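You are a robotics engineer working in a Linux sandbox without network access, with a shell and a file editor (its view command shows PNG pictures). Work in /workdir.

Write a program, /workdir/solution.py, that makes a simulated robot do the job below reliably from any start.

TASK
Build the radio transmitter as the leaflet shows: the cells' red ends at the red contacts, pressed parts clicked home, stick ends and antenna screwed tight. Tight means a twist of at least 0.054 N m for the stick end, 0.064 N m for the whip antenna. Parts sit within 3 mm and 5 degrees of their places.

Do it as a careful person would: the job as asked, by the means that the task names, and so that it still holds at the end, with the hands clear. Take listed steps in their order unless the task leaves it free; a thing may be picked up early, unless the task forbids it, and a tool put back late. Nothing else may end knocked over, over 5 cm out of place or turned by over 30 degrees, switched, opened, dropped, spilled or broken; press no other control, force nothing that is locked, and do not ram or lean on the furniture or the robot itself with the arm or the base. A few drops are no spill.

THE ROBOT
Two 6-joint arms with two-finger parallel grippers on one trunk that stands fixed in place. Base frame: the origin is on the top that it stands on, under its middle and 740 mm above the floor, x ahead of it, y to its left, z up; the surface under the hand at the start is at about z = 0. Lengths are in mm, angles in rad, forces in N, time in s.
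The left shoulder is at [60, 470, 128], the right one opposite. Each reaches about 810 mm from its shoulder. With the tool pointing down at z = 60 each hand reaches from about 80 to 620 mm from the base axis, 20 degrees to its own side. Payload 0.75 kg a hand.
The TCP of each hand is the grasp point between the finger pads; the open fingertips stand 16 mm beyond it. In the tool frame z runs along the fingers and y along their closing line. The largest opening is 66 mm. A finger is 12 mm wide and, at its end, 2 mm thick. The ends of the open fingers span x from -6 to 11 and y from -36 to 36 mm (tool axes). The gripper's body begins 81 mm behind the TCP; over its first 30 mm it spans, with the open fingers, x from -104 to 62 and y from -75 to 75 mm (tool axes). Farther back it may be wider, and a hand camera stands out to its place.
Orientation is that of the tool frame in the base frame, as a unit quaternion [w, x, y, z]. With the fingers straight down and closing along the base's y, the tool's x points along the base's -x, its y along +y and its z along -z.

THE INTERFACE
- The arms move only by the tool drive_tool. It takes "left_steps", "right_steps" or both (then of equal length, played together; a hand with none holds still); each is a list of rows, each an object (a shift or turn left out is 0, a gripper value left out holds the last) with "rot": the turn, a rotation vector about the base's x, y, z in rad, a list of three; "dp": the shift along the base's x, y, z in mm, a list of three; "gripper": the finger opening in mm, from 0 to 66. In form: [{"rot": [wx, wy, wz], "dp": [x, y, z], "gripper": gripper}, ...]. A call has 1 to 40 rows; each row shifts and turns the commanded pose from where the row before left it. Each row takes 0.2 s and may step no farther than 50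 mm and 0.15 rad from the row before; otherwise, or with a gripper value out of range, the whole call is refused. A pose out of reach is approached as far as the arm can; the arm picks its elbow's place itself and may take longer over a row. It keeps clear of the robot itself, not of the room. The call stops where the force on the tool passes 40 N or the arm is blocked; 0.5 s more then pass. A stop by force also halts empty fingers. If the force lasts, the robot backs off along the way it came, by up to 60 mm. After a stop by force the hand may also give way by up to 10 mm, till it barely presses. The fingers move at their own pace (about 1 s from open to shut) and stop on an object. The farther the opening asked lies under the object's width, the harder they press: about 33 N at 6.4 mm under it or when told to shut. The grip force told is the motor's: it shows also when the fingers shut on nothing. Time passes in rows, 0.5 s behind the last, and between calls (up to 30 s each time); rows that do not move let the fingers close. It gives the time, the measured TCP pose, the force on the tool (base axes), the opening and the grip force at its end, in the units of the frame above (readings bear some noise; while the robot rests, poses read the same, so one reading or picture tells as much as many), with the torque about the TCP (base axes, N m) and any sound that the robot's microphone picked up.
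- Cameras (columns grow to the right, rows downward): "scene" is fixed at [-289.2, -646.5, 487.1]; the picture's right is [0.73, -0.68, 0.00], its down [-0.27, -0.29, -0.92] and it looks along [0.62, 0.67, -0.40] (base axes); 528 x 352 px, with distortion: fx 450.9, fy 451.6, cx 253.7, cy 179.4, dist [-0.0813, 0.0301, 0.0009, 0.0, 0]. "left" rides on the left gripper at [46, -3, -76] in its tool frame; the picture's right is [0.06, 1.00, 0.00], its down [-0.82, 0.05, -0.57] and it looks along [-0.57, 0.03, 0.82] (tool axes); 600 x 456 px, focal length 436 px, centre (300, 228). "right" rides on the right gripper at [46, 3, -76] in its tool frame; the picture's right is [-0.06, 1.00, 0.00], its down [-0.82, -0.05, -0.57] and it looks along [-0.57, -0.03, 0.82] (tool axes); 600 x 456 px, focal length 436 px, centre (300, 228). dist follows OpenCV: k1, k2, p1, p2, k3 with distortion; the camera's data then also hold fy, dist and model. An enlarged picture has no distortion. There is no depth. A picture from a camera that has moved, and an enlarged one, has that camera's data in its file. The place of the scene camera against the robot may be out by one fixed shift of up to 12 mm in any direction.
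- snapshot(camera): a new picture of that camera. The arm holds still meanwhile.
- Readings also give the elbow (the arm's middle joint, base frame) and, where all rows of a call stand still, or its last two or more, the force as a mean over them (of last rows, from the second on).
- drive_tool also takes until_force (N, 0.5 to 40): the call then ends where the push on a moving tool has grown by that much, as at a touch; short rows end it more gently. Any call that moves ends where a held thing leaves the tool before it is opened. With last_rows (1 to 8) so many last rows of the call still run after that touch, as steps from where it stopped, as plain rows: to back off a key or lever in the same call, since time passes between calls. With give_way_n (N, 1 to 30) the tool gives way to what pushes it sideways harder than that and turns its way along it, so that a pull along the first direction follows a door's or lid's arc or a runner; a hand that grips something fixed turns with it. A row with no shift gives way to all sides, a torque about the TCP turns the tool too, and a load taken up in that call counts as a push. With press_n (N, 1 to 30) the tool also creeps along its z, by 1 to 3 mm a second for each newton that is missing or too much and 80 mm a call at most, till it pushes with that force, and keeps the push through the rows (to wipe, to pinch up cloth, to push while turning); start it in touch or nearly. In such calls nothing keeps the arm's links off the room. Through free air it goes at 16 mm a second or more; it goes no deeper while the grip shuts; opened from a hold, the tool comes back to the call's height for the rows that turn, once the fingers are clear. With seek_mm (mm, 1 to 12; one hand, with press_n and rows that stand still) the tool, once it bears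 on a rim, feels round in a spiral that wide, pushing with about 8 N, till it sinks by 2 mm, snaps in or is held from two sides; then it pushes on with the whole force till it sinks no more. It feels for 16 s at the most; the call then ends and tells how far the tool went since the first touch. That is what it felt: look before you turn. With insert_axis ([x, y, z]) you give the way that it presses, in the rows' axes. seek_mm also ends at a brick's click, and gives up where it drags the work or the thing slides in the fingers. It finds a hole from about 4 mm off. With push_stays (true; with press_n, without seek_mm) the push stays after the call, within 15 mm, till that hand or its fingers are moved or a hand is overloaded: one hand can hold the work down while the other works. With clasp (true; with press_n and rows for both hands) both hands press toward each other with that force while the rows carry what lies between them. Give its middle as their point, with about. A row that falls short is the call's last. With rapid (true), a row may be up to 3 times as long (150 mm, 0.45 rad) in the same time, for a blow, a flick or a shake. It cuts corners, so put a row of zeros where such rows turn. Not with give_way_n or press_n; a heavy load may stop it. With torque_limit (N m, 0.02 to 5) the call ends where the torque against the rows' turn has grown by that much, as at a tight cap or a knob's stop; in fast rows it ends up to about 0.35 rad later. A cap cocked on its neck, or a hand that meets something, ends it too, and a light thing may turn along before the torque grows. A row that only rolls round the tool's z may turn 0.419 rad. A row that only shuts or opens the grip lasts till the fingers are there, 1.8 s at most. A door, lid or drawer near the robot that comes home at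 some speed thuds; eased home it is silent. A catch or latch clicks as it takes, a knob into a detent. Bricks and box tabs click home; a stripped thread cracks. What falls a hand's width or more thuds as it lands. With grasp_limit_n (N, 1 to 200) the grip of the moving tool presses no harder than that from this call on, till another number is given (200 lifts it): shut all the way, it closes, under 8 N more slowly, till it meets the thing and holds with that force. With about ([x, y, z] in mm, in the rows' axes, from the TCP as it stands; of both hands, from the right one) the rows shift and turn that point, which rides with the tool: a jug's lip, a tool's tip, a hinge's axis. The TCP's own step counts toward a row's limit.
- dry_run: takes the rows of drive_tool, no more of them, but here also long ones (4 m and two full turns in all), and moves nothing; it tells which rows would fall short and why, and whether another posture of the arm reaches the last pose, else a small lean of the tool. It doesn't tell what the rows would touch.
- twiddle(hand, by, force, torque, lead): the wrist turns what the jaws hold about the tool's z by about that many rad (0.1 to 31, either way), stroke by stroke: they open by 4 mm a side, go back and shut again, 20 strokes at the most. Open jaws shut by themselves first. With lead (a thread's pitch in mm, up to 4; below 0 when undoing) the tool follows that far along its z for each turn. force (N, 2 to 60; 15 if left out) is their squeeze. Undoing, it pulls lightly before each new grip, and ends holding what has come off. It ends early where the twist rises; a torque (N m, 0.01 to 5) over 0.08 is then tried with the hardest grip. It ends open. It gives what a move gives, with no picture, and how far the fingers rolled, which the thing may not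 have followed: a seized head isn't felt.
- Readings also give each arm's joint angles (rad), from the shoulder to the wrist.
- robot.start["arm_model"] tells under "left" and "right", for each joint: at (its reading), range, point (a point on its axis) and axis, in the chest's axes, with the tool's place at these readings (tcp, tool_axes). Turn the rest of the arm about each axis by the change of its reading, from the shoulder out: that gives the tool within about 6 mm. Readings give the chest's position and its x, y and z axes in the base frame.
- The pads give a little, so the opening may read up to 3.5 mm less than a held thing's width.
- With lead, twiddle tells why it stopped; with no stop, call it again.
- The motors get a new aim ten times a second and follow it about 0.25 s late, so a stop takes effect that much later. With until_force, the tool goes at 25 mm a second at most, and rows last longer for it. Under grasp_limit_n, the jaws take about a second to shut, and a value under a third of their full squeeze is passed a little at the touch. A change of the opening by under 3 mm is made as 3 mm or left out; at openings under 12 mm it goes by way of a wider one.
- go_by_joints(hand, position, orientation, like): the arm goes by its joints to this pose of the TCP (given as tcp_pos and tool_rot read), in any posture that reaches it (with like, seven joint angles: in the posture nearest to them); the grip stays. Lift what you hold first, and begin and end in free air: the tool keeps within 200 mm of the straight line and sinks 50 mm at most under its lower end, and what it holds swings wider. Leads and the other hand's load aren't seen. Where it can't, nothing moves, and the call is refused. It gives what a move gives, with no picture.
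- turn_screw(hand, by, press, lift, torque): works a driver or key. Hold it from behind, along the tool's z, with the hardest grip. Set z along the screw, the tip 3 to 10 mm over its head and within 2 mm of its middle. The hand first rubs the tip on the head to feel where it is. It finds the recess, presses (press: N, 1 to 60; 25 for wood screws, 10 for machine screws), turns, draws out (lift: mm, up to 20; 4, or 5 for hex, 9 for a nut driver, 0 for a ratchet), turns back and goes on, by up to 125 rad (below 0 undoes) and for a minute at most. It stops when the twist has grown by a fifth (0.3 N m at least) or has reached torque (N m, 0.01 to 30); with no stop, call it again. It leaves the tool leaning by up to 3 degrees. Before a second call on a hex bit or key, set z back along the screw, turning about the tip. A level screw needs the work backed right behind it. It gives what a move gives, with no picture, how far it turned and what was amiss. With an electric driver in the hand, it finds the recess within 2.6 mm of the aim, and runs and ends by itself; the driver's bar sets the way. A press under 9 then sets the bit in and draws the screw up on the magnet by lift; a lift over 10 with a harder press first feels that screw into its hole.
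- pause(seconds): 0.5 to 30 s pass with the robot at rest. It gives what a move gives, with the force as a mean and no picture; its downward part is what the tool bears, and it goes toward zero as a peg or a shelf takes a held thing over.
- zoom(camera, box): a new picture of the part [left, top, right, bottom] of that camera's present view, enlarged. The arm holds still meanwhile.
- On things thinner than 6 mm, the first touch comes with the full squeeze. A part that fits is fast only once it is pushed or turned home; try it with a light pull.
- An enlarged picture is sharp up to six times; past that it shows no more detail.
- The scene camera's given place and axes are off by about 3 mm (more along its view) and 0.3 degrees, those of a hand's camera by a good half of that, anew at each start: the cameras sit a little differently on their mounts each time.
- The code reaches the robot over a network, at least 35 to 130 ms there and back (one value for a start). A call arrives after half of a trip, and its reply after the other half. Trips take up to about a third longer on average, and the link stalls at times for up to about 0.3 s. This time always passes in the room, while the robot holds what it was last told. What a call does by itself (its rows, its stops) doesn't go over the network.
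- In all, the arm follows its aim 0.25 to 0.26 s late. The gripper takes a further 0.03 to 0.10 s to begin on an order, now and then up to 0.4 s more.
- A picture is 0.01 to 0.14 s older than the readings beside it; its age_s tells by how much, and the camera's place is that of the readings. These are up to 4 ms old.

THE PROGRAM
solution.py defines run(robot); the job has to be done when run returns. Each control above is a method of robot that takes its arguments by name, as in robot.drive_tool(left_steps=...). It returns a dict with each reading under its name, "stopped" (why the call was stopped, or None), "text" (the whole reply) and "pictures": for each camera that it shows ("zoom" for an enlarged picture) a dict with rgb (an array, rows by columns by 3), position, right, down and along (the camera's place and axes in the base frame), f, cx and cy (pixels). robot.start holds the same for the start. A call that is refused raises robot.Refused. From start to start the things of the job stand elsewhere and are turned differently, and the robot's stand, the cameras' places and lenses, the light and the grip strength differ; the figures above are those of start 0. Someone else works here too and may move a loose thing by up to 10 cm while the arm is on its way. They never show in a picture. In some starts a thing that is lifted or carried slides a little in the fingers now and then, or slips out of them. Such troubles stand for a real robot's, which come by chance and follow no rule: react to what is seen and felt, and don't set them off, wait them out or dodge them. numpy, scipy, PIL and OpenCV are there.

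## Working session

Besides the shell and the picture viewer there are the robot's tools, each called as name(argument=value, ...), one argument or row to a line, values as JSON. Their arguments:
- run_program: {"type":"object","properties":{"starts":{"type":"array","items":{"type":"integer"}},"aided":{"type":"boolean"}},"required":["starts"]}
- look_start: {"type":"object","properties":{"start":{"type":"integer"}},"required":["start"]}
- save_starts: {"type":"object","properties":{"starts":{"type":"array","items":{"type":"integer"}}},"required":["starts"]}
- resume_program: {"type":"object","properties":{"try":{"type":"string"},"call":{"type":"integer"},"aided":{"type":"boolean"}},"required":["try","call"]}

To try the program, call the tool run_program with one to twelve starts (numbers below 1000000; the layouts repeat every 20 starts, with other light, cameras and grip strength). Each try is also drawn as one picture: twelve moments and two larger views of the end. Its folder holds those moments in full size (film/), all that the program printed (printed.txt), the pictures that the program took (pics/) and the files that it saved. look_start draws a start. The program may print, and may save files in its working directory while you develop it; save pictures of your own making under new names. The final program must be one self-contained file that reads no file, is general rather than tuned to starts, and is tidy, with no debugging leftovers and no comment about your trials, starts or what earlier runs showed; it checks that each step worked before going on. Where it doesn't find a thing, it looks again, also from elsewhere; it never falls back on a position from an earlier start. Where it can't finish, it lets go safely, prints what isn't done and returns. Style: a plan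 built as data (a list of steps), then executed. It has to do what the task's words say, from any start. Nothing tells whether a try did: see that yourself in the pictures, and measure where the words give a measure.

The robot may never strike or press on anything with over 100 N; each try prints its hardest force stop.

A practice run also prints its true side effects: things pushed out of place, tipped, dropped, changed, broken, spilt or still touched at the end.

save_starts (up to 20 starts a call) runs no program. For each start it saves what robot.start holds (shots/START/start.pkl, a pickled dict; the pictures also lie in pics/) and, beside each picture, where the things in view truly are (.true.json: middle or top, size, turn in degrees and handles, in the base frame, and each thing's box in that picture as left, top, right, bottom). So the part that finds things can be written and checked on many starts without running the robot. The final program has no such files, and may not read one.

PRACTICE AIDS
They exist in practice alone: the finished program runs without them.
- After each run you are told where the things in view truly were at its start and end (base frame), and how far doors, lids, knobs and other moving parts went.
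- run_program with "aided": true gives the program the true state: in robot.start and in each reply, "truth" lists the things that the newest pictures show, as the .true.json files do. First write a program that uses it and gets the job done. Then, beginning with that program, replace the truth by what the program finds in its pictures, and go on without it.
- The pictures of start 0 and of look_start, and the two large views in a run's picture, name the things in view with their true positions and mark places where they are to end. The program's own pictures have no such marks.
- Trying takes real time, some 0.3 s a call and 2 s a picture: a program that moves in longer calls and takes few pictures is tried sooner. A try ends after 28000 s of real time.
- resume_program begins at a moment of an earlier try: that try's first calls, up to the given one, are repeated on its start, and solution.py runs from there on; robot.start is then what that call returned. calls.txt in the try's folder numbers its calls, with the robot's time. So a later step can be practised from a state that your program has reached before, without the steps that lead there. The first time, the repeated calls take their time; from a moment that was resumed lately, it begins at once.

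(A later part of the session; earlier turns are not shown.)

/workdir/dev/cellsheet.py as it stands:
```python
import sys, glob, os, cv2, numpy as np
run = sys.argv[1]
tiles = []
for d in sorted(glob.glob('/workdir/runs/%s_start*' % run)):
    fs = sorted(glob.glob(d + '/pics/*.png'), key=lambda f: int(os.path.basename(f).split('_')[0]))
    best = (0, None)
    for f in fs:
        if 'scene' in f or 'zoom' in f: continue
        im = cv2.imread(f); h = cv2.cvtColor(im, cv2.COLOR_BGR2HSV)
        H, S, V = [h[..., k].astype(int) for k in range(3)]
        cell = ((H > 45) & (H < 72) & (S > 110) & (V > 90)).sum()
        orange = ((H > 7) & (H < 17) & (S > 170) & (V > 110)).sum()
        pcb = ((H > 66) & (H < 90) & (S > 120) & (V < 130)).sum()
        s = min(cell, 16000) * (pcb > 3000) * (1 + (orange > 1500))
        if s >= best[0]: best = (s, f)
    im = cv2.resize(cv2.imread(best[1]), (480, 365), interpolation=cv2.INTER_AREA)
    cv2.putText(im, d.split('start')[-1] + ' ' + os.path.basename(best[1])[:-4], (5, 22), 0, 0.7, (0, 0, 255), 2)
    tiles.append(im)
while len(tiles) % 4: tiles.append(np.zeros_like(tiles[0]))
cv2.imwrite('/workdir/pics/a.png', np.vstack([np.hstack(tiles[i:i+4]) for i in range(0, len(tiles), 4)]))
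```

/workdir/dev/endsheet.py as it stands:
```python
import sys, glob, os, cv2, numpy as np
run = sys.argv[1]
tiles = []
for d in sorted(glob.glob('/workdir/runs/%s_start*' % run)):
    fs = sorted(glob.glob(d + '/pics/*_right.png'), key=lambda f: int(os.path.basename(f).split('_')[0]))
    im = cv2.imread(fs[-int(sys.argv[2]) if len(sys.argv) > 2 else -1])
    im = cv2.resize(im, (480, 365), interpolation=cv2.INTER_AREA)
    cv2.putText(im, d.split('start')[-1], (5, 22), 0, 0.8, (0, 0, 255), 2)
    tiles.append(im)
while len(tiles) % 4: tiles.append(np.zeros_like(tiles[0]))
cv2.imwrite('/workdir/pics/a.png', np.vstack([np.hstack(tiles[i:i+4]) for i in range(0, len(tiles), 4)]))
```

View /workdir/pics/a.png

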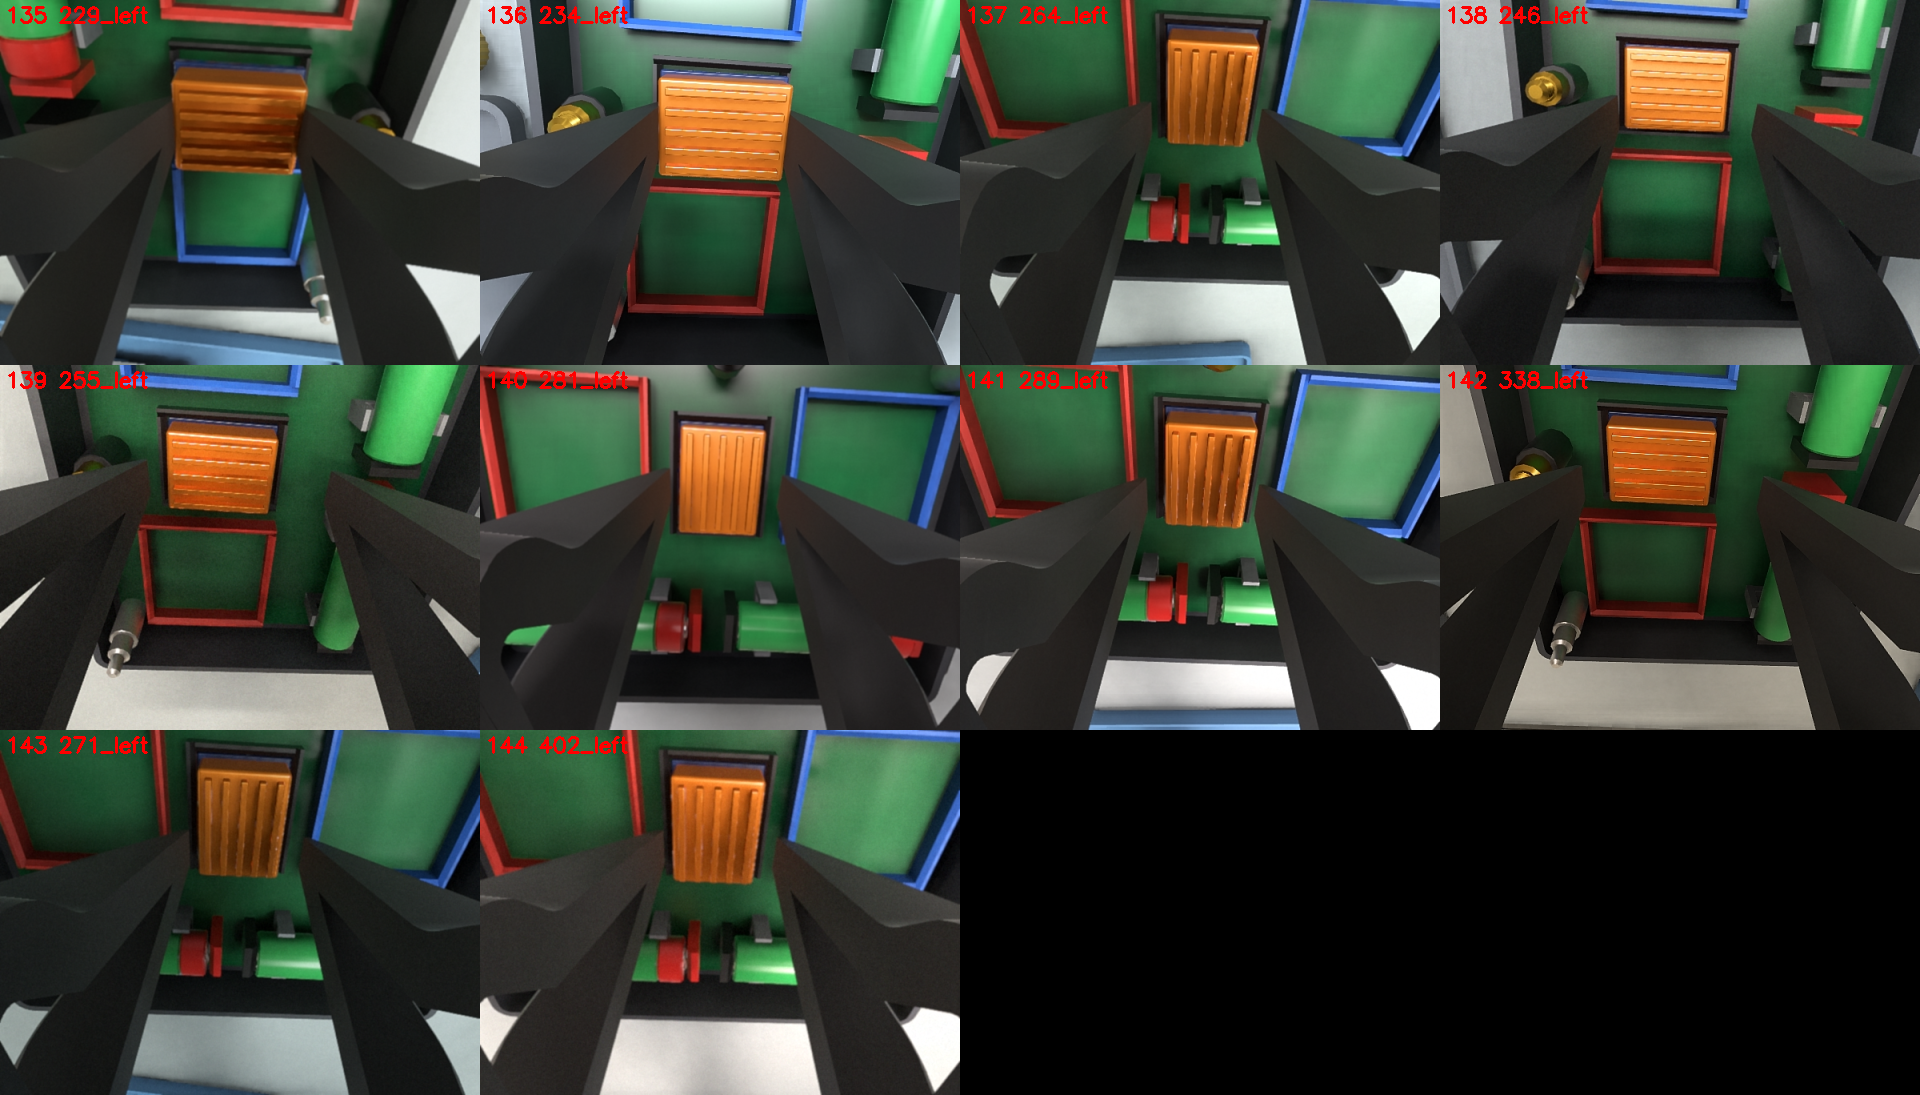

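```bash
cd /workdir/dev; cat T.sh; ./T.sh 058 | cut -c1-220 | head -60
```

```text
#!/bin/bash
python3 - "$@" <<'P'
import re,sys,glob
for n in sys.argv[1:]:
  for d in sorted(glob.glob('/workdir/runs/%s*'%n)):
    try: L=open(d+'/log.txt').read().splitlines()
    except: continue
    out=None
    for l in L+['=====']:
        w=l.replace('[',' ').replace(']',' ').split()
        if l.startswith('====='):
            if out and len(out)>1: print(d[-11:],' '.join(out))
            out=[l[6:11]] ; z0=None
        elif w and w[0]=='regrip': out.append('|'); z0=None
        elif w and w[0]=='twist':
            t,m,z=float(w[1]),float(w[2]),float(w[5])
            if z0 is None: z0=z
            if t>16.4: out.append('%.1f:%.1f%s'%(t,z-z0,'S' if 'STOP' in l else ''))
        elif w and w[0]=='TROUBLE' and out and len(out)>1: out.append('!'+' '.join(w[-4:]))
P
58_start114 first | | | | 17.1:0.0 18.0:-0.0 18.9:-2.0 19.8:-3.6
58_start114 secon | | | | 17.1:0.0 18.0:-0.1 18.9:-0.4 19.8:-1.8 20.7:-4.2
58_start114 whip  | | | | 17.1:0.0 18.0:-0.1 18.9:-0.4S 18.9:-0.5S
58_start116 first | | | | 17.1:0.0 18.0:0.1 18.8:-0.6S 18.9:-0.5S
58_start116 secon | | | | 17.1:0.0 17.9:-0.1 18.3:-0.4S 18.3:-0.4S
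58_start116 whip  | | | | 17.1:0.0 17.9:0.0 18.8:-0.7 19.7:-1.6 20.6:-4.4
58_start117 first | | | | 17.1:0.0 17.9:-0.1 18.7:0.3S 19.5:-1.4S
58_start117 secon | | | | 17.1:0.0 18.0:0.1 18.5:0.1S 18.7:-0.1S
58_start117 whip  | | | | 17.0:0.0 17.9:-0.0 18.4:0.0S 18.5:-0.2S
58_start118 first | | | | 17.1:0.0 18.0:0.1 18.5:0.1S 18.5:0.0S
58_start118 secon | | | | 17.1:0.0 18.0:-0.1 18.7:-0.1S 18.7:-0.4S
58_start118 whip  | | | | 17.1:0.0 18.0:-0.2 18.7:-0.0S 18.8:-0.1S
58_start119 first | | | | 17.0:0.0 17.9:0.1 18.8:-0.1 19.7:-1.4 20.6:-3.4
58_start119 secon | | | | 17.0:0.0 17.9:-0.1 18.8:-0.2S 18.9:-0.3S
58_start119 whip  | | | | 17.0:0.0 17.9:-0.0 18.3:-0.1S 18.6:-0.2S
58_start120 first | | | | 17.1:0.0 17.9:0.2 18.7:-0.4S 18.7:-0.5S
58_start120 secon | | | | 17.1:0.0 18.0:-0.0 18.7:-0.1S 18.8:-0.5S
58_start120 whip  | | | | 17.1:0.0 17.9:0.3 18.4:-0.2S 18.6:-0.5S
58_start122 first | | | | 17.0:0.0 17.9:0.2 18.8:-0.2 19.7:-1.0 !out of the fingers | 19.8:0.0S 19.8:0.1S
58_start122 secon | | | | 17.0:0.0 17.9:0.1 18.8:-0.8 19.1:-0.9S 19.9:-1.3S
58_start122 whip  | | | | 17.0:0.0 17.9:0.0 18.8:-0.3 19.6:-2.2S 19.6:-2.3S
58_start123 first | | | | 17.1:0.0 17.9:0.1 18.8:-0.5S 18.9:-0.6S
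58_start123 secon | | | | 17.1:0.0 18.0:-0.0 18.9:-0.8 19.8:-2.1 20.2:-2.8S 20.3:-2.8S
58_start123 whip  | | | | 17.1:0.0 17.9:-0.1 18.8:-0.2S 18.8:-0.2S
58_start124 first | | | | 17.1:0.0 18.0:0.6 18.9:0.7 19.8:0.6 20.7:0.8 21.6:-0.8 | 21.9:0.0S 21.9:-0.2S
58_start124 secon | | | | 17.1:0.0 18.0:0.7 18.8:0.8S 18.8:0.4S
58_start124 whip  | | | | 17.1:0.0 18.0:-0.2 18.9:0.2 19.8:0.6 20.7:-0.7 21.6:-1.1 | 22.5:0.0 23.4:-0.2 24.3:-0.2 25.2:-0.8 26.1:-2.9
```

run_program(
  starts=[145,146,147,148,149,150,151,152,153,154],
)

```text
start 145: the program ran to its end; ended at 1038 s after 846 calls; force stops 0; side effects: none; picture: runs/063_start145/film.png
truly, at the start (base frame, mm): transmitter case middle [286.0, 13.0, 22.0], turned 88.0 degrees; red gimbal middle [240.0, -171.0, 28.0], turned 101.0 degrees; blue gimbal middle [313.0, -167.0, 28.0], turned 108.0 degrees; face plate middle [355.0, 318.0, 19.0], turned 95.0 degrees; screen middle [191.0, 285.0, 12.0], turned -118.0 degrees; radio module middle [268.0, 182.0, 14.0], turned 3.0 degrees; stick end middle [252.0, -268.0, 12.0], turned 120.0 degrees; trim knob middle [383.0, -209.0, 13.0], turned 41.0 degrees; round cell middle [170.0, -202.0, 9.0], turned -180.0 degrees; stick end middle [300.0, -285.0, 12.0], turned -114.0 degrees; round cell middle [170.0, -281.0, 9.0], turned -164.0 degrees; whip antenna middle [399.0, -174.0, 40.0], turned 0.0 degrees; gimbal tray middle [319.0, -244.0, 8.0], turned 0.0 degrees; transmitter leaflet middle [562.0, 16.0, 133.0], turned -87.0 degrees; face plate tray middle [280.0, 256.0, 7.0], turned -84.0 degrees
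truly, at the end (base frame, mm): transmitter case middle [240.0, -29.0, 22.0], turned 178.0 degrees; red gimbal middle [289.0, -51.0, 28.0], turned 88.0 degrees; blue gimbal middle [189.0, -47.0, 28.0], turned 177.0 degrees; face plate middle [240.0, -29.0, 36.0], turned 178.0 degrees; screen middle [242.0, 7.0, 39.0], turned -2.0 degrees; stick end middle [289.0, -51.0, 52.0], turned -3.0 degrees; trim knob middle [312.0, -86.0, 43.0], turned 128.0 degrees; stick end middle [189.0, -47.0, 52.0], turned -3.0 degrees; trim knob middle [164.0, -80.0, 43.0], turned 88.0 degrees; whip antenna middle [238.0, -83.0, 71.0], turned 107.0 degrees; face plate tray middle [280.0, 259.0, 7.0], turned -85.0 degrees; gimbal tray middle [317.0, -247.0, 8.0], turned 0.0 degrees
the transmitter is built

start 146: the program ran to its end; ended at 1056 s after 892 calls; force stops 0; side effects: none; picture: runs/063_start146/film.png
truly, at the start (base frame, mm): transmitter case middle [342.0, 9.0, 22.0], turned -104.0 degrees; red gimbal middle [362.0, -174.0, 28.0], turned -88.0 degrees; blue gimbal middle [315.0, -329.0, 28.0], turned -89.0 degrees; face plate middle [357.0, 364.0, 20.0], turned -96.0 degrees; screen middle [240.0, 323.0, 12.0], turned -90.0 degrees; radio module middle [282.0, 197.0, 14.0], turned -23.0 degrees; stick end middle [319.0, -163.0, 11.0], turned -95.0 degrees; trim knob middle [162.0, -359.0, 8.0], turned -98.0 degrees; round cell middle [191.0, -191.0, 18.0], turned -169.0 degrees; stick end middle [335.0, -254.0, 11.0], turned 151.0 degrees; trim knob middle [394.0, -372.0, 8.0], turned -38.0 degrees; round cell middle [238.0, -332.0, 14.0], turned 30.0 degrees; whip antenna middle [366.0, -319.0, 40.0], turned -89.0 degrees; gimbal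 tray middle [294.0, -241.0, 8.0], turned -88.0 degrees; transmitter leaflet middle [566.0, 62.0, 133.0], turned -88.0 degrees; face plate tray middle [318.0, 277.0, 7.0], turned -90.0 degrees
truly, at the end (base frame, mm): transmitter case middle [250.0, -21.0, 22.0], turned 179.0 degrees; red gimbal middle [300.0, -42.0, 28.0], turned 90.0 degrees; blue gimbal middle [200.0, -41.0, 28.0], turned 89.0 degrees; face plate middle [250.0, -21.0, 36.0], turned 179.0 degrees; screen middle [251.0, 15.0, 39.0], turned 0.0 degrees; stick end middle [300.0, -42.0, 52.0], turned 133.0 degrees; trim knob middle [176.0, -74.0, 43.0], turned -119.0 degrees; stick end middle [200.0, -41.0, 52.0], turned 159.0 degrees; trim knob middle [324.0, -76.0, 43.0], turned -175.0 degrees; whip antenna middle [250.0, -75.0, 71.0], turned 178.0 degrees; face plate tray middle [318.0, 277.0, 7.0], turned -90.0 degrees; gimbal tray middle [290.0, -243.0, 8.0], turned -90.0 degrees
the transmitter is built

start 147: the program ran to its end; ended at 1108 s after 946 calls; force stops 0; side effects: none; picture: runs/063_start147/film.png
truly, at the start (base frame, mm): transmitter case middle [298.0, 8.0, 22.0], turned 177.0 degrees; red gimbal middle [392.0, -164.0, 28.0], turned 91.0 degrees; blue gimbal middle [411.0, -242.0, 28.0], turned -178.0 degrees; face plate middle [308.0, 299.0, 19.0], turned -76.0 degrees; stick end middle [290.0, -112.0, 6.0], turned 102.0 degrees; trim knob middle [418.0, -290.0, 13.0], turned 84.0 degrees; round cell middle [168.0, -146.0, 9.0], turned 60.0 degrees; stick end middle [348.0, -160.0, 11.0], turned 3.0 degrees; trim knob middle [384.0, -373.0, 8.0], turned -125.0 degrees; round cell middle [225.0, -312.0, 14.0], turned -81.0 degrees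; whip antenna middle [390.0, -325.0, 40.0], turned -90.0 degrees; gimbal tray middle [320.0, -245.0, 8.0], turned -90.0 degrees; transmitter leaflet middle [561.0, 2.0, 133.0], turned -91.0 degrees; face plate tray middle [273.0, 291.0, 7.0], turned -76.0 degrees
truly, at the end (base frame, mm): transmitter case middle [250.0, -14.0, 22.0], turned -180.0 degrees; red gimbal middle [300.0, -33.0, 28.0], turned 90.0 degrees; blue gimbal middle [200.0, -34.0, 28.0], turned -1.0 degrees; face plate middle [250.0, -14.0, 36.0], turned 180.0 degrees; screen middle [250.0, 22.0, 39.0], turned 0.0 degrees; stick end middle [200.0, -34.0, 52.0], turned 22.0 degrees; trim knob middle [176.0, -68.0, 43.0], turned -92.0 degrees; stick end middle [300.0, -33.0, 52.0], turned 158.0 degrees; trim knob middle [324.0, -68.0, 43.0], turned -102.0 degrees; whip antenna middle [250.0, -68.0, 71.0], turned -179.0 degrees; face plate tray middle [273.0, 291.0, 7.0], turned -76.0 degrees; gimbal tray middle [318.0, -246.0, 8.0], turned -91.0 degrees
face plate: the face plate slipped out of the fingers
second trim knob: the trim knob has moved
second trim knob: the trim knob has moved
the transmitter is built

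start 148: the program ran to its end; ended at 992 s after 870 calls; force stops 0; side effects: none; picture: runs/063_start148/film.png
truly, at the start (base frame, mm): transmitter case middle [265.0, 18.0, 22.0], turned -73.0 degrees; red gimbal middle [370.0, -179.0, 28.0], turned -90.0 degrees; blue gimbal middle [377.0, -250.0, 28.0], turned -139.0 degrees; face plate middle [352.0, 331.0, 20.0], turned 161.0 degrees; screen middle [198.0, 319.0, 12.0], turned -115.0 degrees; radio module middle [217.0, 202.0, 14.0], turned 55.0 degrees; stick end middle [228.0, -118.0, 6.0], turned 97.0 degrees; trim knob middle [203.0, -157.0, 13.0], turned 13.0 degrees; round cell middle [227.0, -193.0, 19.0], turned -90.0 degrees; stick end middle [258.0, -231.0, 12.0], turned -120.0 degrees; trim knob middle [270.0, -187.0, 13.0], turned 10.0 degrees; round cell middle [108.0, -267.0, 9.0], turned 90.0 degrees; gimbal tray middle [300.0, -245.0, 8.0], turned -90.0 degrees; transmitter leaflet middle [549.0, -79.0, 133.0], turned -90.0 degrees; face plate tray middle [285.0, 278.0, 7.0], turned -98.0 degrees
truly, at the end (base frame, mm): transmitter case middle [249.0, -26.0, 22.0], turned -180.0 degrees; red gimbal middle [299.0, -46.0, 28.0], turned 1.0 degrees; blue gimbal middle [199.0, -46.0, 28.0], turned 92.0 degrees; face plate middle [249.0, -26.0, 36.0], turned -180.0 degrees; screen middle [249.0, 10.0, 39.0], turned 0.0 degrees; stick end middle [199.0, -46.0, 52.0], turned -22.0 degrees; trim knob middle [323.0, -79.0, 43.0], turned -4.0 degrees; stick end middle [299.0, -46.0, 52.0], turned 160.0 degrees; trim knob middle [175.0, -80.0, 43.0], turned 32.0 degrees; whip antenna middle [249.0, -80.0, 71.0], turned -23.0 degrees; face plate tray middle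 [284.0, 278.0, 7.0], turned -98.0 degrees; gimbal tray middle [298.0, -247.0, 8.0], turned -91.0 degrees
the transmitter is built

start 149: the program ran to its end; ended at 1026 s after 922 calls; force stops 0; side effects: none; picture: runs/063_start149/film.png
truly, at the start (base frame, mm): transmitter case middle [307.0, -17.0, 22.0], turned -5.0 degrees; red gimbal middle [371.0, -166.0, 28.0], turned -78.0 degrees; blue gimbal middle [388.0, -245.0, 28.0], turned -78.0 degrees; face plate middle [310.0, 242.0, 19.0], turned -110.0 degrees; screen middle [208.0, 302.0, 12.0], turned -107.0 degrees; radio module middle [184.0, 240.0, 14.0], turned -1.0 degrees; stick end middle [307.0, -118.0, 6.0], turned -79.0 degrees; trim knob middle [228.0, -209.0, 13.0], turned 95.0 degrees; round cell middle [171.0, -213.0, 9.0], turned -70.0 degrees; stick end middle [324.0, -235.0, 12.0], turned -132.0 degrees; trim knob middle [315.0, -185.0, 13.0], turned 142.0 degrees; round cell middle [174.0, -346.0, 9.0], turned 120.0 degrees; whip antenna middle [402.0, -309.0, 40.0], turned -78.0 degrees; transmitter leaflet middle [575.0, 9.0, 133.0], turned -89.0 degrees; gimbal tray middle [317.0, -246.0, 8.0], turned -78.0 degrees; face plate tray middle [270.0, 236.0, 7.0], turned -107.0 degrees
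truly, at the end (base frame, mm): transmitter case middle [263.0, -25.0, 22.0], turned 178.0 degrees; red gimbal middle [312.0, -46.0, 28.0], turned 89.0 degrees; blue gimbal middle [212.0, -43.0, 28.0], turned 89.0 degrees; face plate middle [263.0, -25.0, 36.0], turned 178.0 degrees; screen middle [264.0, 11.0, 39.0], turned -1.0 degrees; stick end middle [212.0, -43.0, 52.0], turned -24.0 degrees; trim knob middle [335.0, -81.0, 43.0], turned 159.0 degrees; stick end middle [312.0, -46.0, 52.0], turned -6.0 degrees; trim knob middle [187.0, -77.0, 43.0], turned -153.0 degrees; whip antenna middle [261.0, -79.0, 71.0], turned -156.0 degrees; face plate tray middle [270.0, 236.0, 7.0], turned -107.0 degrees; gimbal tray middle [314.0, -247.0, 8.0], turned -79.0 degrees
second cell: the cell slipped out of the fingers
the transmitter is built

start 150: the program ran to its end; ended at 1125 s after 961 calls; force stops 0; side effects: none; picture: runs/063_start150/film.png
truly, at the start (base frame, mm): transmitter case middle [246.0, 11.0, 22.0], turned -85.0 degrees; red gimbal middle [333.0, -194.0, 28.0], turned 165.0 degrees; blue gimbal middle [320.0, -259.0, 28.0], turned -90.0 degrees; face plate middle [285.0, 254.0, 19.0], turned -96.0 degrees; screen middle [176.0, 310.0, 12.0], turned -96.0 degrees; radio module middle [174.0, 182.0, 14.0], turned -60.0 degrees; stick end middle [250.0, -167.0, 16.0], turned -90.0 degrees; trim knob middle [313.0, -373.0, 8.0], turned 116.0 degrees; round cell middle [219.0, -115.0, 9.0], turned -1.0 degrees; stick end middle [250.0, -215.0, 16.0], turned -90.0 degrees; trim knob middle [350.0, -316.0, 13.0], turned -5.0 degrees; round cell middle [155.0, -263.0, 14.0], turned -93.0 degrees; whip antenna middle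 [320.0, -325.0, 40.0], turned -90.0 degrees; transmitter leaflet middle [502.0, 4.0, 133.0], turned -89.0 degrees; gimbal tray middle [250.0, -245.0, 8.0], turned -90.0 degrees; face plate tray middle [249.0, 258.0, 7.0], turned -96.0 degrees
truly, at the end (base frame, mm): transmitter case middle [238.0, -6.0, 22.0], turned 90.0 degrees; red gimbal middle [218.0, -56.0, 28.0], turned -90.0 degrees; blue gimbal middle [218.0, 44.0, 28.0], turned 179.0 degrees; face plate middle [238.0, -6.0, 36.0], turned 89.0 degrees; screen middle [274.0, -6.0, 39.0], turned -91.0 degrees; stick end middle [218.0, 44.0, 52.0], turned -90.0 degrees; trim knob middle [184.0, -80.0, 43.0], turned 180.0 degrees; stick end middle [218.0, -56.0, 52.0], turned -67.0 degrees; trim knob middle [184.0, 68.0, 43.0], turned -6.0 degrees; whip antenna middle [184.0, -6.0, 71.0], turned 6.0 degrees; face plate tray middle [249.0, 258.0, 7.0], turned -96.0 degrees; gimbal tray middle [242.0, -255.0, 8.0], turned -90.0 degrees
the transmitter is built

start 151: the program ran to its end; ended at 1020 s after 870 calls; force stops 0; side effects: none; picture: runs/063_start151/film.png
truly, at the start (base frame, mm): transmitter case middle [273.0, 84.0, 22.0], turned 29.0 degrees; red gimbal middle [411.0, -154.0, 28.0], turned -91.0 degrees; blue gimbal middle [409.0, -234.0, 28.0], turned -91.0 degrees; face plate middle [387.0, 331.0, 19.0], turned -100.0 degrees; screen middle [279.0, 363.0, 12.0], turned -154.0 degrees; radio module middle [276.0, 278.0, 14.0], turned -89.0 degrees; stick end middle [342.0, -140.0, 16.0], turned -91.0 degrees; trim knob middle [294.0, -172.0, 13.0], turned -118.0 degrees; round cell middle [241.0, -120.0, 18.0], turned -7.0 degrees; stick end middle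 [348.0, -218.0, 11.0], turned 11.0 degrees; trim knob middle [333.0, -180.0, 13.0], turned 6.0 degrees; round cell middle [299.0, -212.0, 15.0], turned 159.0 degrees; whip antenna middle [408.0, -300.0, 40.0], turned -91.0 degrees; gimbal tray middle [340.0, -218.0, 8.0], turned -91.0 degrees; face plate tray middle [352.0, 337.0, 7.0], turned -100.0 degrees; transmitter leaflet middle [619.0, 40.0, 133.0], turned -88.0 degrees
truly, at the end (base frame, mm): transmitter case middle [251.0, -15.0, 22.0], turned 179.0 degrees; red gimbal middle [300.0, -36.0, 28.0], turned -2.0 degrees; blue gimbal middle [200.0, -34.0, 28.0], turned 89.0 degrees; face plate middle [251.0, -15.0, 36.0], turned 179.0 degrees; screen middle [252.0, 21.0, 39.0], turned 179.0 degrees; stick end middle [200.0, -34.0, 52.0], turned 43.0 degrees; trim knob middle [324.0, -71.0, 43.0], turned -121.0 degrees; trim knob middle [176.0, -67.0, 43.0], turned -132.0 degrees; whip antenna middle [250.0, -69.0, 71.0], turned 18.0 degrees; face plate tray middle [352.0, 337.0, 7.0], turned -100.0 degrees; gimbal tray middle [335.0, -224.0, 8.0], turned -91.0 degrees
red gimbal: the red gimbal slipped out of the fingers
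the transmitter is built

start 152: the program ran to its end; ended at 1052 s after 913 calls; force stops 0; side effects: none; picture: runs/063_start152/film.png
truly, at the start (base frame, mm): transmitter case middle [385.0, 53.0, 22.0], turned -112.0 degrees; red gimbal middle [427.0, -151.0, 28.0], turned -93.0 degrees; blue gimbal middle [430.0, -213.0, 28.0], turned -89.0 degrees; face plate middle [410.0, 312.0, 19.0], turned -88.0 degrees; screen middle [295.0, 353.0, 12.0], turned -88.0 degrees; radio module middle [300.0, 258.0, 14.0], turned -88.0 degrees; stick end middle [358.0, -122.0, 16.0], turned -89.0 degrees; trim knob middle [399.0, -260.0, 13.0], turned 106.0 degrees; round cell middle [256.0, -99.0, 18.0], turned -28.0 degrees; stick end middle [359.0, -170.0, 16.0], turned -89.0 degrees; trim knob middle [269.0, -269.0, 13.0], turned 123.0 degrees; round cell middle [291.0, -190.0, 17.0], turned -76.0 degrees; whip antenna middle [431.0, -279.0, 40.0], turned -89.0 degrees; gimbal tray middle [359.0, -200.0, 8.0], turned -89.0 degrees; face plate tray middle [374.0, 311.0, 7.0], turned -88.0 degrees; transmitter leaflet middle [624.0, 90.0, 133.0], turned -90.0 degrees
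truly, at the end (base frame, mm): transmitter case middle [244.0, -16.0, 22.0], turned 173.0 degrees; red gimbal middle [291.0, -42.0, 28.0], turned -97.0 degrees; blue gimbal middle [192.0, -30.0, 28.0], turned 83.0 degrees; face plate middle [244.0, -16.0, 36.0], turned 173.0 degrees; screen middle [248.0, 19.0, 39.0], turned -7.0 degrees; stick end middle [291.0, -42.0, 52.0], turned -50.0 degrees; trim knob middle [311.0, -79.0, 43.0], turned -132.0 degrees; stick end middle [192.0, -30.0, 52.0], turned -18.0 degrees; trim knob middle [164.0, -61.0, 43.0], turned 133.0 degrees; whip antenna middle [238.0, -70.0, 71.0], turned 175.0 degrees; face plate tray middle [374.0, 311.0, 7.0], turned -88.0 degrees; gimbal tray middle [350.0, -210.0, 8.0], turned -87.0 degrees
red gimbal: the red gimbal has moved
first stick end: the case is not where it was
the transmitter is built

start 153: the program ran to its end; ended at 1126 s after 962 calls; force stops 1, the hardest at 40 N; side effects: none; picture: runs/063_start153/film.png
truly, at the start (base frame, mm): transmitter case middle [348.0, 36.0, 22.0], turned 0.0 degrees; red gimbal middle [380.0, -206.0, 28.0], turned -105.0 degrees; blue gimbal middle [336.0, -282.0, 28.0], turned -79.0 degrees; face plate middle [338.0, 321.0, 20.0], turned 75.0 degrees; screen middle [196.0, 327.0, 12.0], turned 98.0 degrees; radio module middle [213.0, 219.0, 14.0], turned -92.0 degrees; stick end middle [354.0, -116.0, 6.0], turned -64.0 degrees; trim knob middle [431.0, -286.0, 8.0], turned -99.0 degrees; round cell middle [161.0, -144.0, 9.0], turned 133.0 degrees; stick end middle [273.0, -214.0, 11.0], turned 135.0 degrees; trim knob middle [339.0, -170.0, 13.0], turned 102.0 degrees; round cell middle [212.0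, -283.0, 19.0], turned -105.0 degrees; whip antenna middle [343.0, -347.0, 40.0], turned -105.0 degrees; transmitter leaflet middle [560.0, 21.0, 133.0], turned -89.0 degrees; face plate tray middle [291.0, 266.0, 7.0], turned -92.0 degrees; gimbal tray middle [296.0, -252.0, 8.0], turned -105.0 degrees
truly, at the end (base frame, mm): transmitter case middle [255.0, -15.0, 22.0], turned -178.0 degrees; red gimbal middle [305.0, -34.0, 28.0], turned 3.0 degrees; blue gimbal middle [205.0, -37.0, 28.0], turned 2.0 degrees; face plate middle [255.0, -15.0, 36.0], turned -178.0 degrees; screen middle [253.0, 21.0, 39.0], turned -178.0 degrees; stick end middle [205.0, -37.0, 52.0], turned -22.0 degrees; trim knob middle [330.0, -67.0, 43.0], turned -99.0 degrees; stick end middle [305.0, -34.0, 52.0], turned -43.0 degrees; trim knob middle [182.0, -71.0, 43.0], turned -121.0 degrees; whip antenna middle [256.0, -69.0, 71.0], turned -99.0 degrees; face plate tray middle [289.0, 266.0, 7.0], turned -92.0 degrees; gimbal tray middle [292.0, -253.0, 8.0], turned -106.0 degrees
the transmitter is built

start 154: the program ran to its end; ended at 974 s after 840 calls; force stops 0; side effects: none; picture: runs/063_start154/film.png
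truly, at the start (base frame, mm): transmitter case middle [368.0, 73.0, 22.0], turned -165.0 degrees; red gimbal middle [452.0, -161.0, 28.0], turned -90.0 degrees; blue gimbal middle [348.0, -258.0, 28.0], turned -14.0 degrees; face plate middle [370.0, 321.0, 19.0], turned -101.0 degrees; screen middle [260.0, 421.0, 12.0], turned 56.0 degrees; radio module middle [238.0, 331.0, 14.0], turned -12.0 degrees; stick end middle [351.0, -130.0, 12.0], turned 84.0 degrees; trim knob middle [483.0, -266.0, 13.0], turned -79.0 degrees; round cell middle [220.0, -176.0, 9.0], turned 175.0 degrees; stick end middle [369.0, -199.0, 12.0], turned -111.0 degrees; trim knob middle [242.0, -320.0, 8.0], turned -140.0 degrees; round cell middle [222.0, -265.0, 9.0], turned -3.0 degrees; whip antenna middle [452.0, -307.0, 40.0], turned -90.0 degrees; gimbal tray middle [382.0, -227.0, 8.0], turned -90.0 degrees; face plate tray middle [334.0, 328.0, 7.0], turned -101.0 degrees; transmitter leaflet middle [626.0, 19.0, 133.0], turned -90.0 degrees
truly, at the end (base frame, mm): transmitter case middle [240.0, -17.0, 22.0], turned 179.0 degrees; red gimbal middle [289.0, -37.0, 28.0], turned 178.0 degrees; blue gimbal middle [189.0, -36.0, 28.0], turned 179.0 degrees; face plate middle [240.0, -17.0, 36.0], turned 180.0 degrees; screen middle [240.0, 19.0, 39.0], turned 0.0 degrees; stick end middle [289.0, -37.0, 52.0], turned 158.0 degrees; trim knob middle [165.0, -69.0, 43.0], turned 44.0 degrees; stick end middle [189.0, -36.0, 52.0], turned 83.0 degrees; trim knob middle [313.0, -72.0, 43.0], turned -159.0 degrees; whip antenna middle [239.0, -71.0, 71.0], turned 145.0 degrees; face plate tray middle [332.0, 328.0, 7.0], turned -101.0 degrees; gimbal tray middle [378.0, -227.0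, 8.0], turned -91.0 degrees
the transmitter is built
```

```bash
cd /workdir/dev; python3 endsheet.py 063; cp /workdir/pics/a.png /workdir/pics/b.png; python3 cellsheet.py 063; grep -v "drive_tool$\|snapshot$\|zoom$" ../runs/063_start153/calls.txt | head; head -3 ../runs/063_start153/calls.txt; for s in 114 119 124; do grep -h "twist\|=====" ../runs/058_start$s/log.txt | awk '/=====/{print; next} $2>12 {print $1,$2,$3,$NF}' | tail -32 | tr '\n' ';' | cut -c1-1500; echo; done
```

```text
1 2.0 s drive_tool
2 3.9 s drive_tool
3 4.0 s snapshot
===== blue gimbal real 566 cpu 32 sim 429.9 MB 305;===== face plate real 622 cpu 36 sim 472.4 MB 305;===== screen real 699 cpu 39 sim 529.1 MB 329;===== first trim knob real 755 cpu 42 sim 573.4 MB 329;===== second trim knob real 811 cpu 44 sim 618.7 MB 329;===== first stick end real 872 cpu 46 sim 666.5 MB 329;twist 12.6 0.05 10.9;twist 14.4 0.01 10.9;twist 16.2 0.01 10.9;twist 17.1 0.06 10.9;twist 17.99 0.09 10.9;twist 18.9 0.0 11.2;twist 19.8 0.0 10.9;===== second stick end real 1072 cpu 52 sim 824.9 MB 329;twist 12.58 0.02 10.6;twist 14.37 0.1 10.6;twist 16.18 0.07 10.6;twist 17.07 0.0 10.9;twist 17.98 0.03 10.6;twist 18.86 0.12 10.6;twist 19.76 0.19 10.9;twist 20.67 0.13 11.2;===== whip antenna real 1298 cpu 59 sim 1014.2 MB 329;twist 12.62 -0.05 13.2;twist 14.42 0.05 13.2;twist 16.22 0.09 13.2;twist 17.12 0.07 13.4;twist 18.02 0.01 13.2;twist 18.9 -0.01 STOP;twist 18.92 -0.01 STOP;===== clear real 1464 cpu 66 sim 1141.7 MB 329;===== end real 1468 cpu 66 sim 1147.3;

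===== blue gimbal real 392 cpu 23 sim 275.2 MB 300;===== face plate real 451 cpu 27 sim 314.2 MB 300;===== screen real 533 cpu 30 sim 371.9 MB 324;===== first trim knob real 586 cpu 32 sim 410.2 MB 324;===== second trim knob real 680 cpu 34 sim 474.5 MB 324;===== first stick end real 730 cpu 37 sim 512.1 MB 324;twist 12.57 0.02 10.8;twist 14.34 0.06 10.9;twist 16.13 0.07 10.8;twist 17.02 0.05 10.8;twist 17.92 0.05 10.8;twist 18.8 0.1 10.8;twist 19.71 0.05 10.8;twist 20.6 0.16 10.7;===== second stick end real 963 cpu 44 sim 696.5 MB 324;twist 12.57 0.04 10.8;twist 14.33 0.07 11.1;twist 16.12 0.06 10.8;twist 17.03 0.01 10.8;twist 17.93 0.01 10.8;twist 18.81 0.01 STOP;twist 18.85 0.04 STOP;===== whip antenna real 1186 cpu 50 sim 875.2 MB 324;twist 12.55 0.02 13.3;twist 14.34 0.01 13.3;twist 16.14 -0.02 13.3;twist 17.04 0.02 13.3;twist 17.94 0.0 13.3;twist 18.32 -0.13 STOP;twist 18.58 -0.11 STOP;===== clear real 1347 cpu 54 sim 997.6 MB 324;===== end real 1351 cpu 54 sim 1003.3;

twist 17.98 0.03 10.5;twist 18.86 0.13 10.5;twist 19.75 0.2 10.9;twist 20.66 0.14 11.2;twist 21.56 0.14 11.2;twist 21.86 -0.02 STOP;twist 21.92 0.08 STOP;===== second stick end real 1461 cpu 82 sim 1216.7 MB 334;twist 12.58 0.05 10.5;twist 14.38 0.01 10.5;twist 16.18 0.03 10.5;twist 17.07 0.04 10.9;twist 17.97 0.02 10.9;twist 18.76 -0.02 STOP;twist 18.79 0.01 STOP;===== whip antenna real 1792 cpu 92 sim 1444.1 MB 334;twist 12.59 0.01 13.3;twist 14.39 -0.02 13.3;twist 16.2 0.03 13.3;twist 17.1 0.04 13.3;twist 17.99 0.05 13.3;twist 18.89 0.05 13.3;twist 19.78 0.03 13.3;twist 20.69 0.02 13.3;twist 21.59 -0.02 13.3;twist 22.49 0.02 13.3;twist 23.38 0.13 13.3;twist 24.26 0.2 13.3;twist 25.16 0.14 13.6;twist 26.06 0.19 13.6;===== clear real 2084 cpu 97 sim 1598.2 MB 334;===== end real 2089 cpu 97 sim 1605.0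;
```

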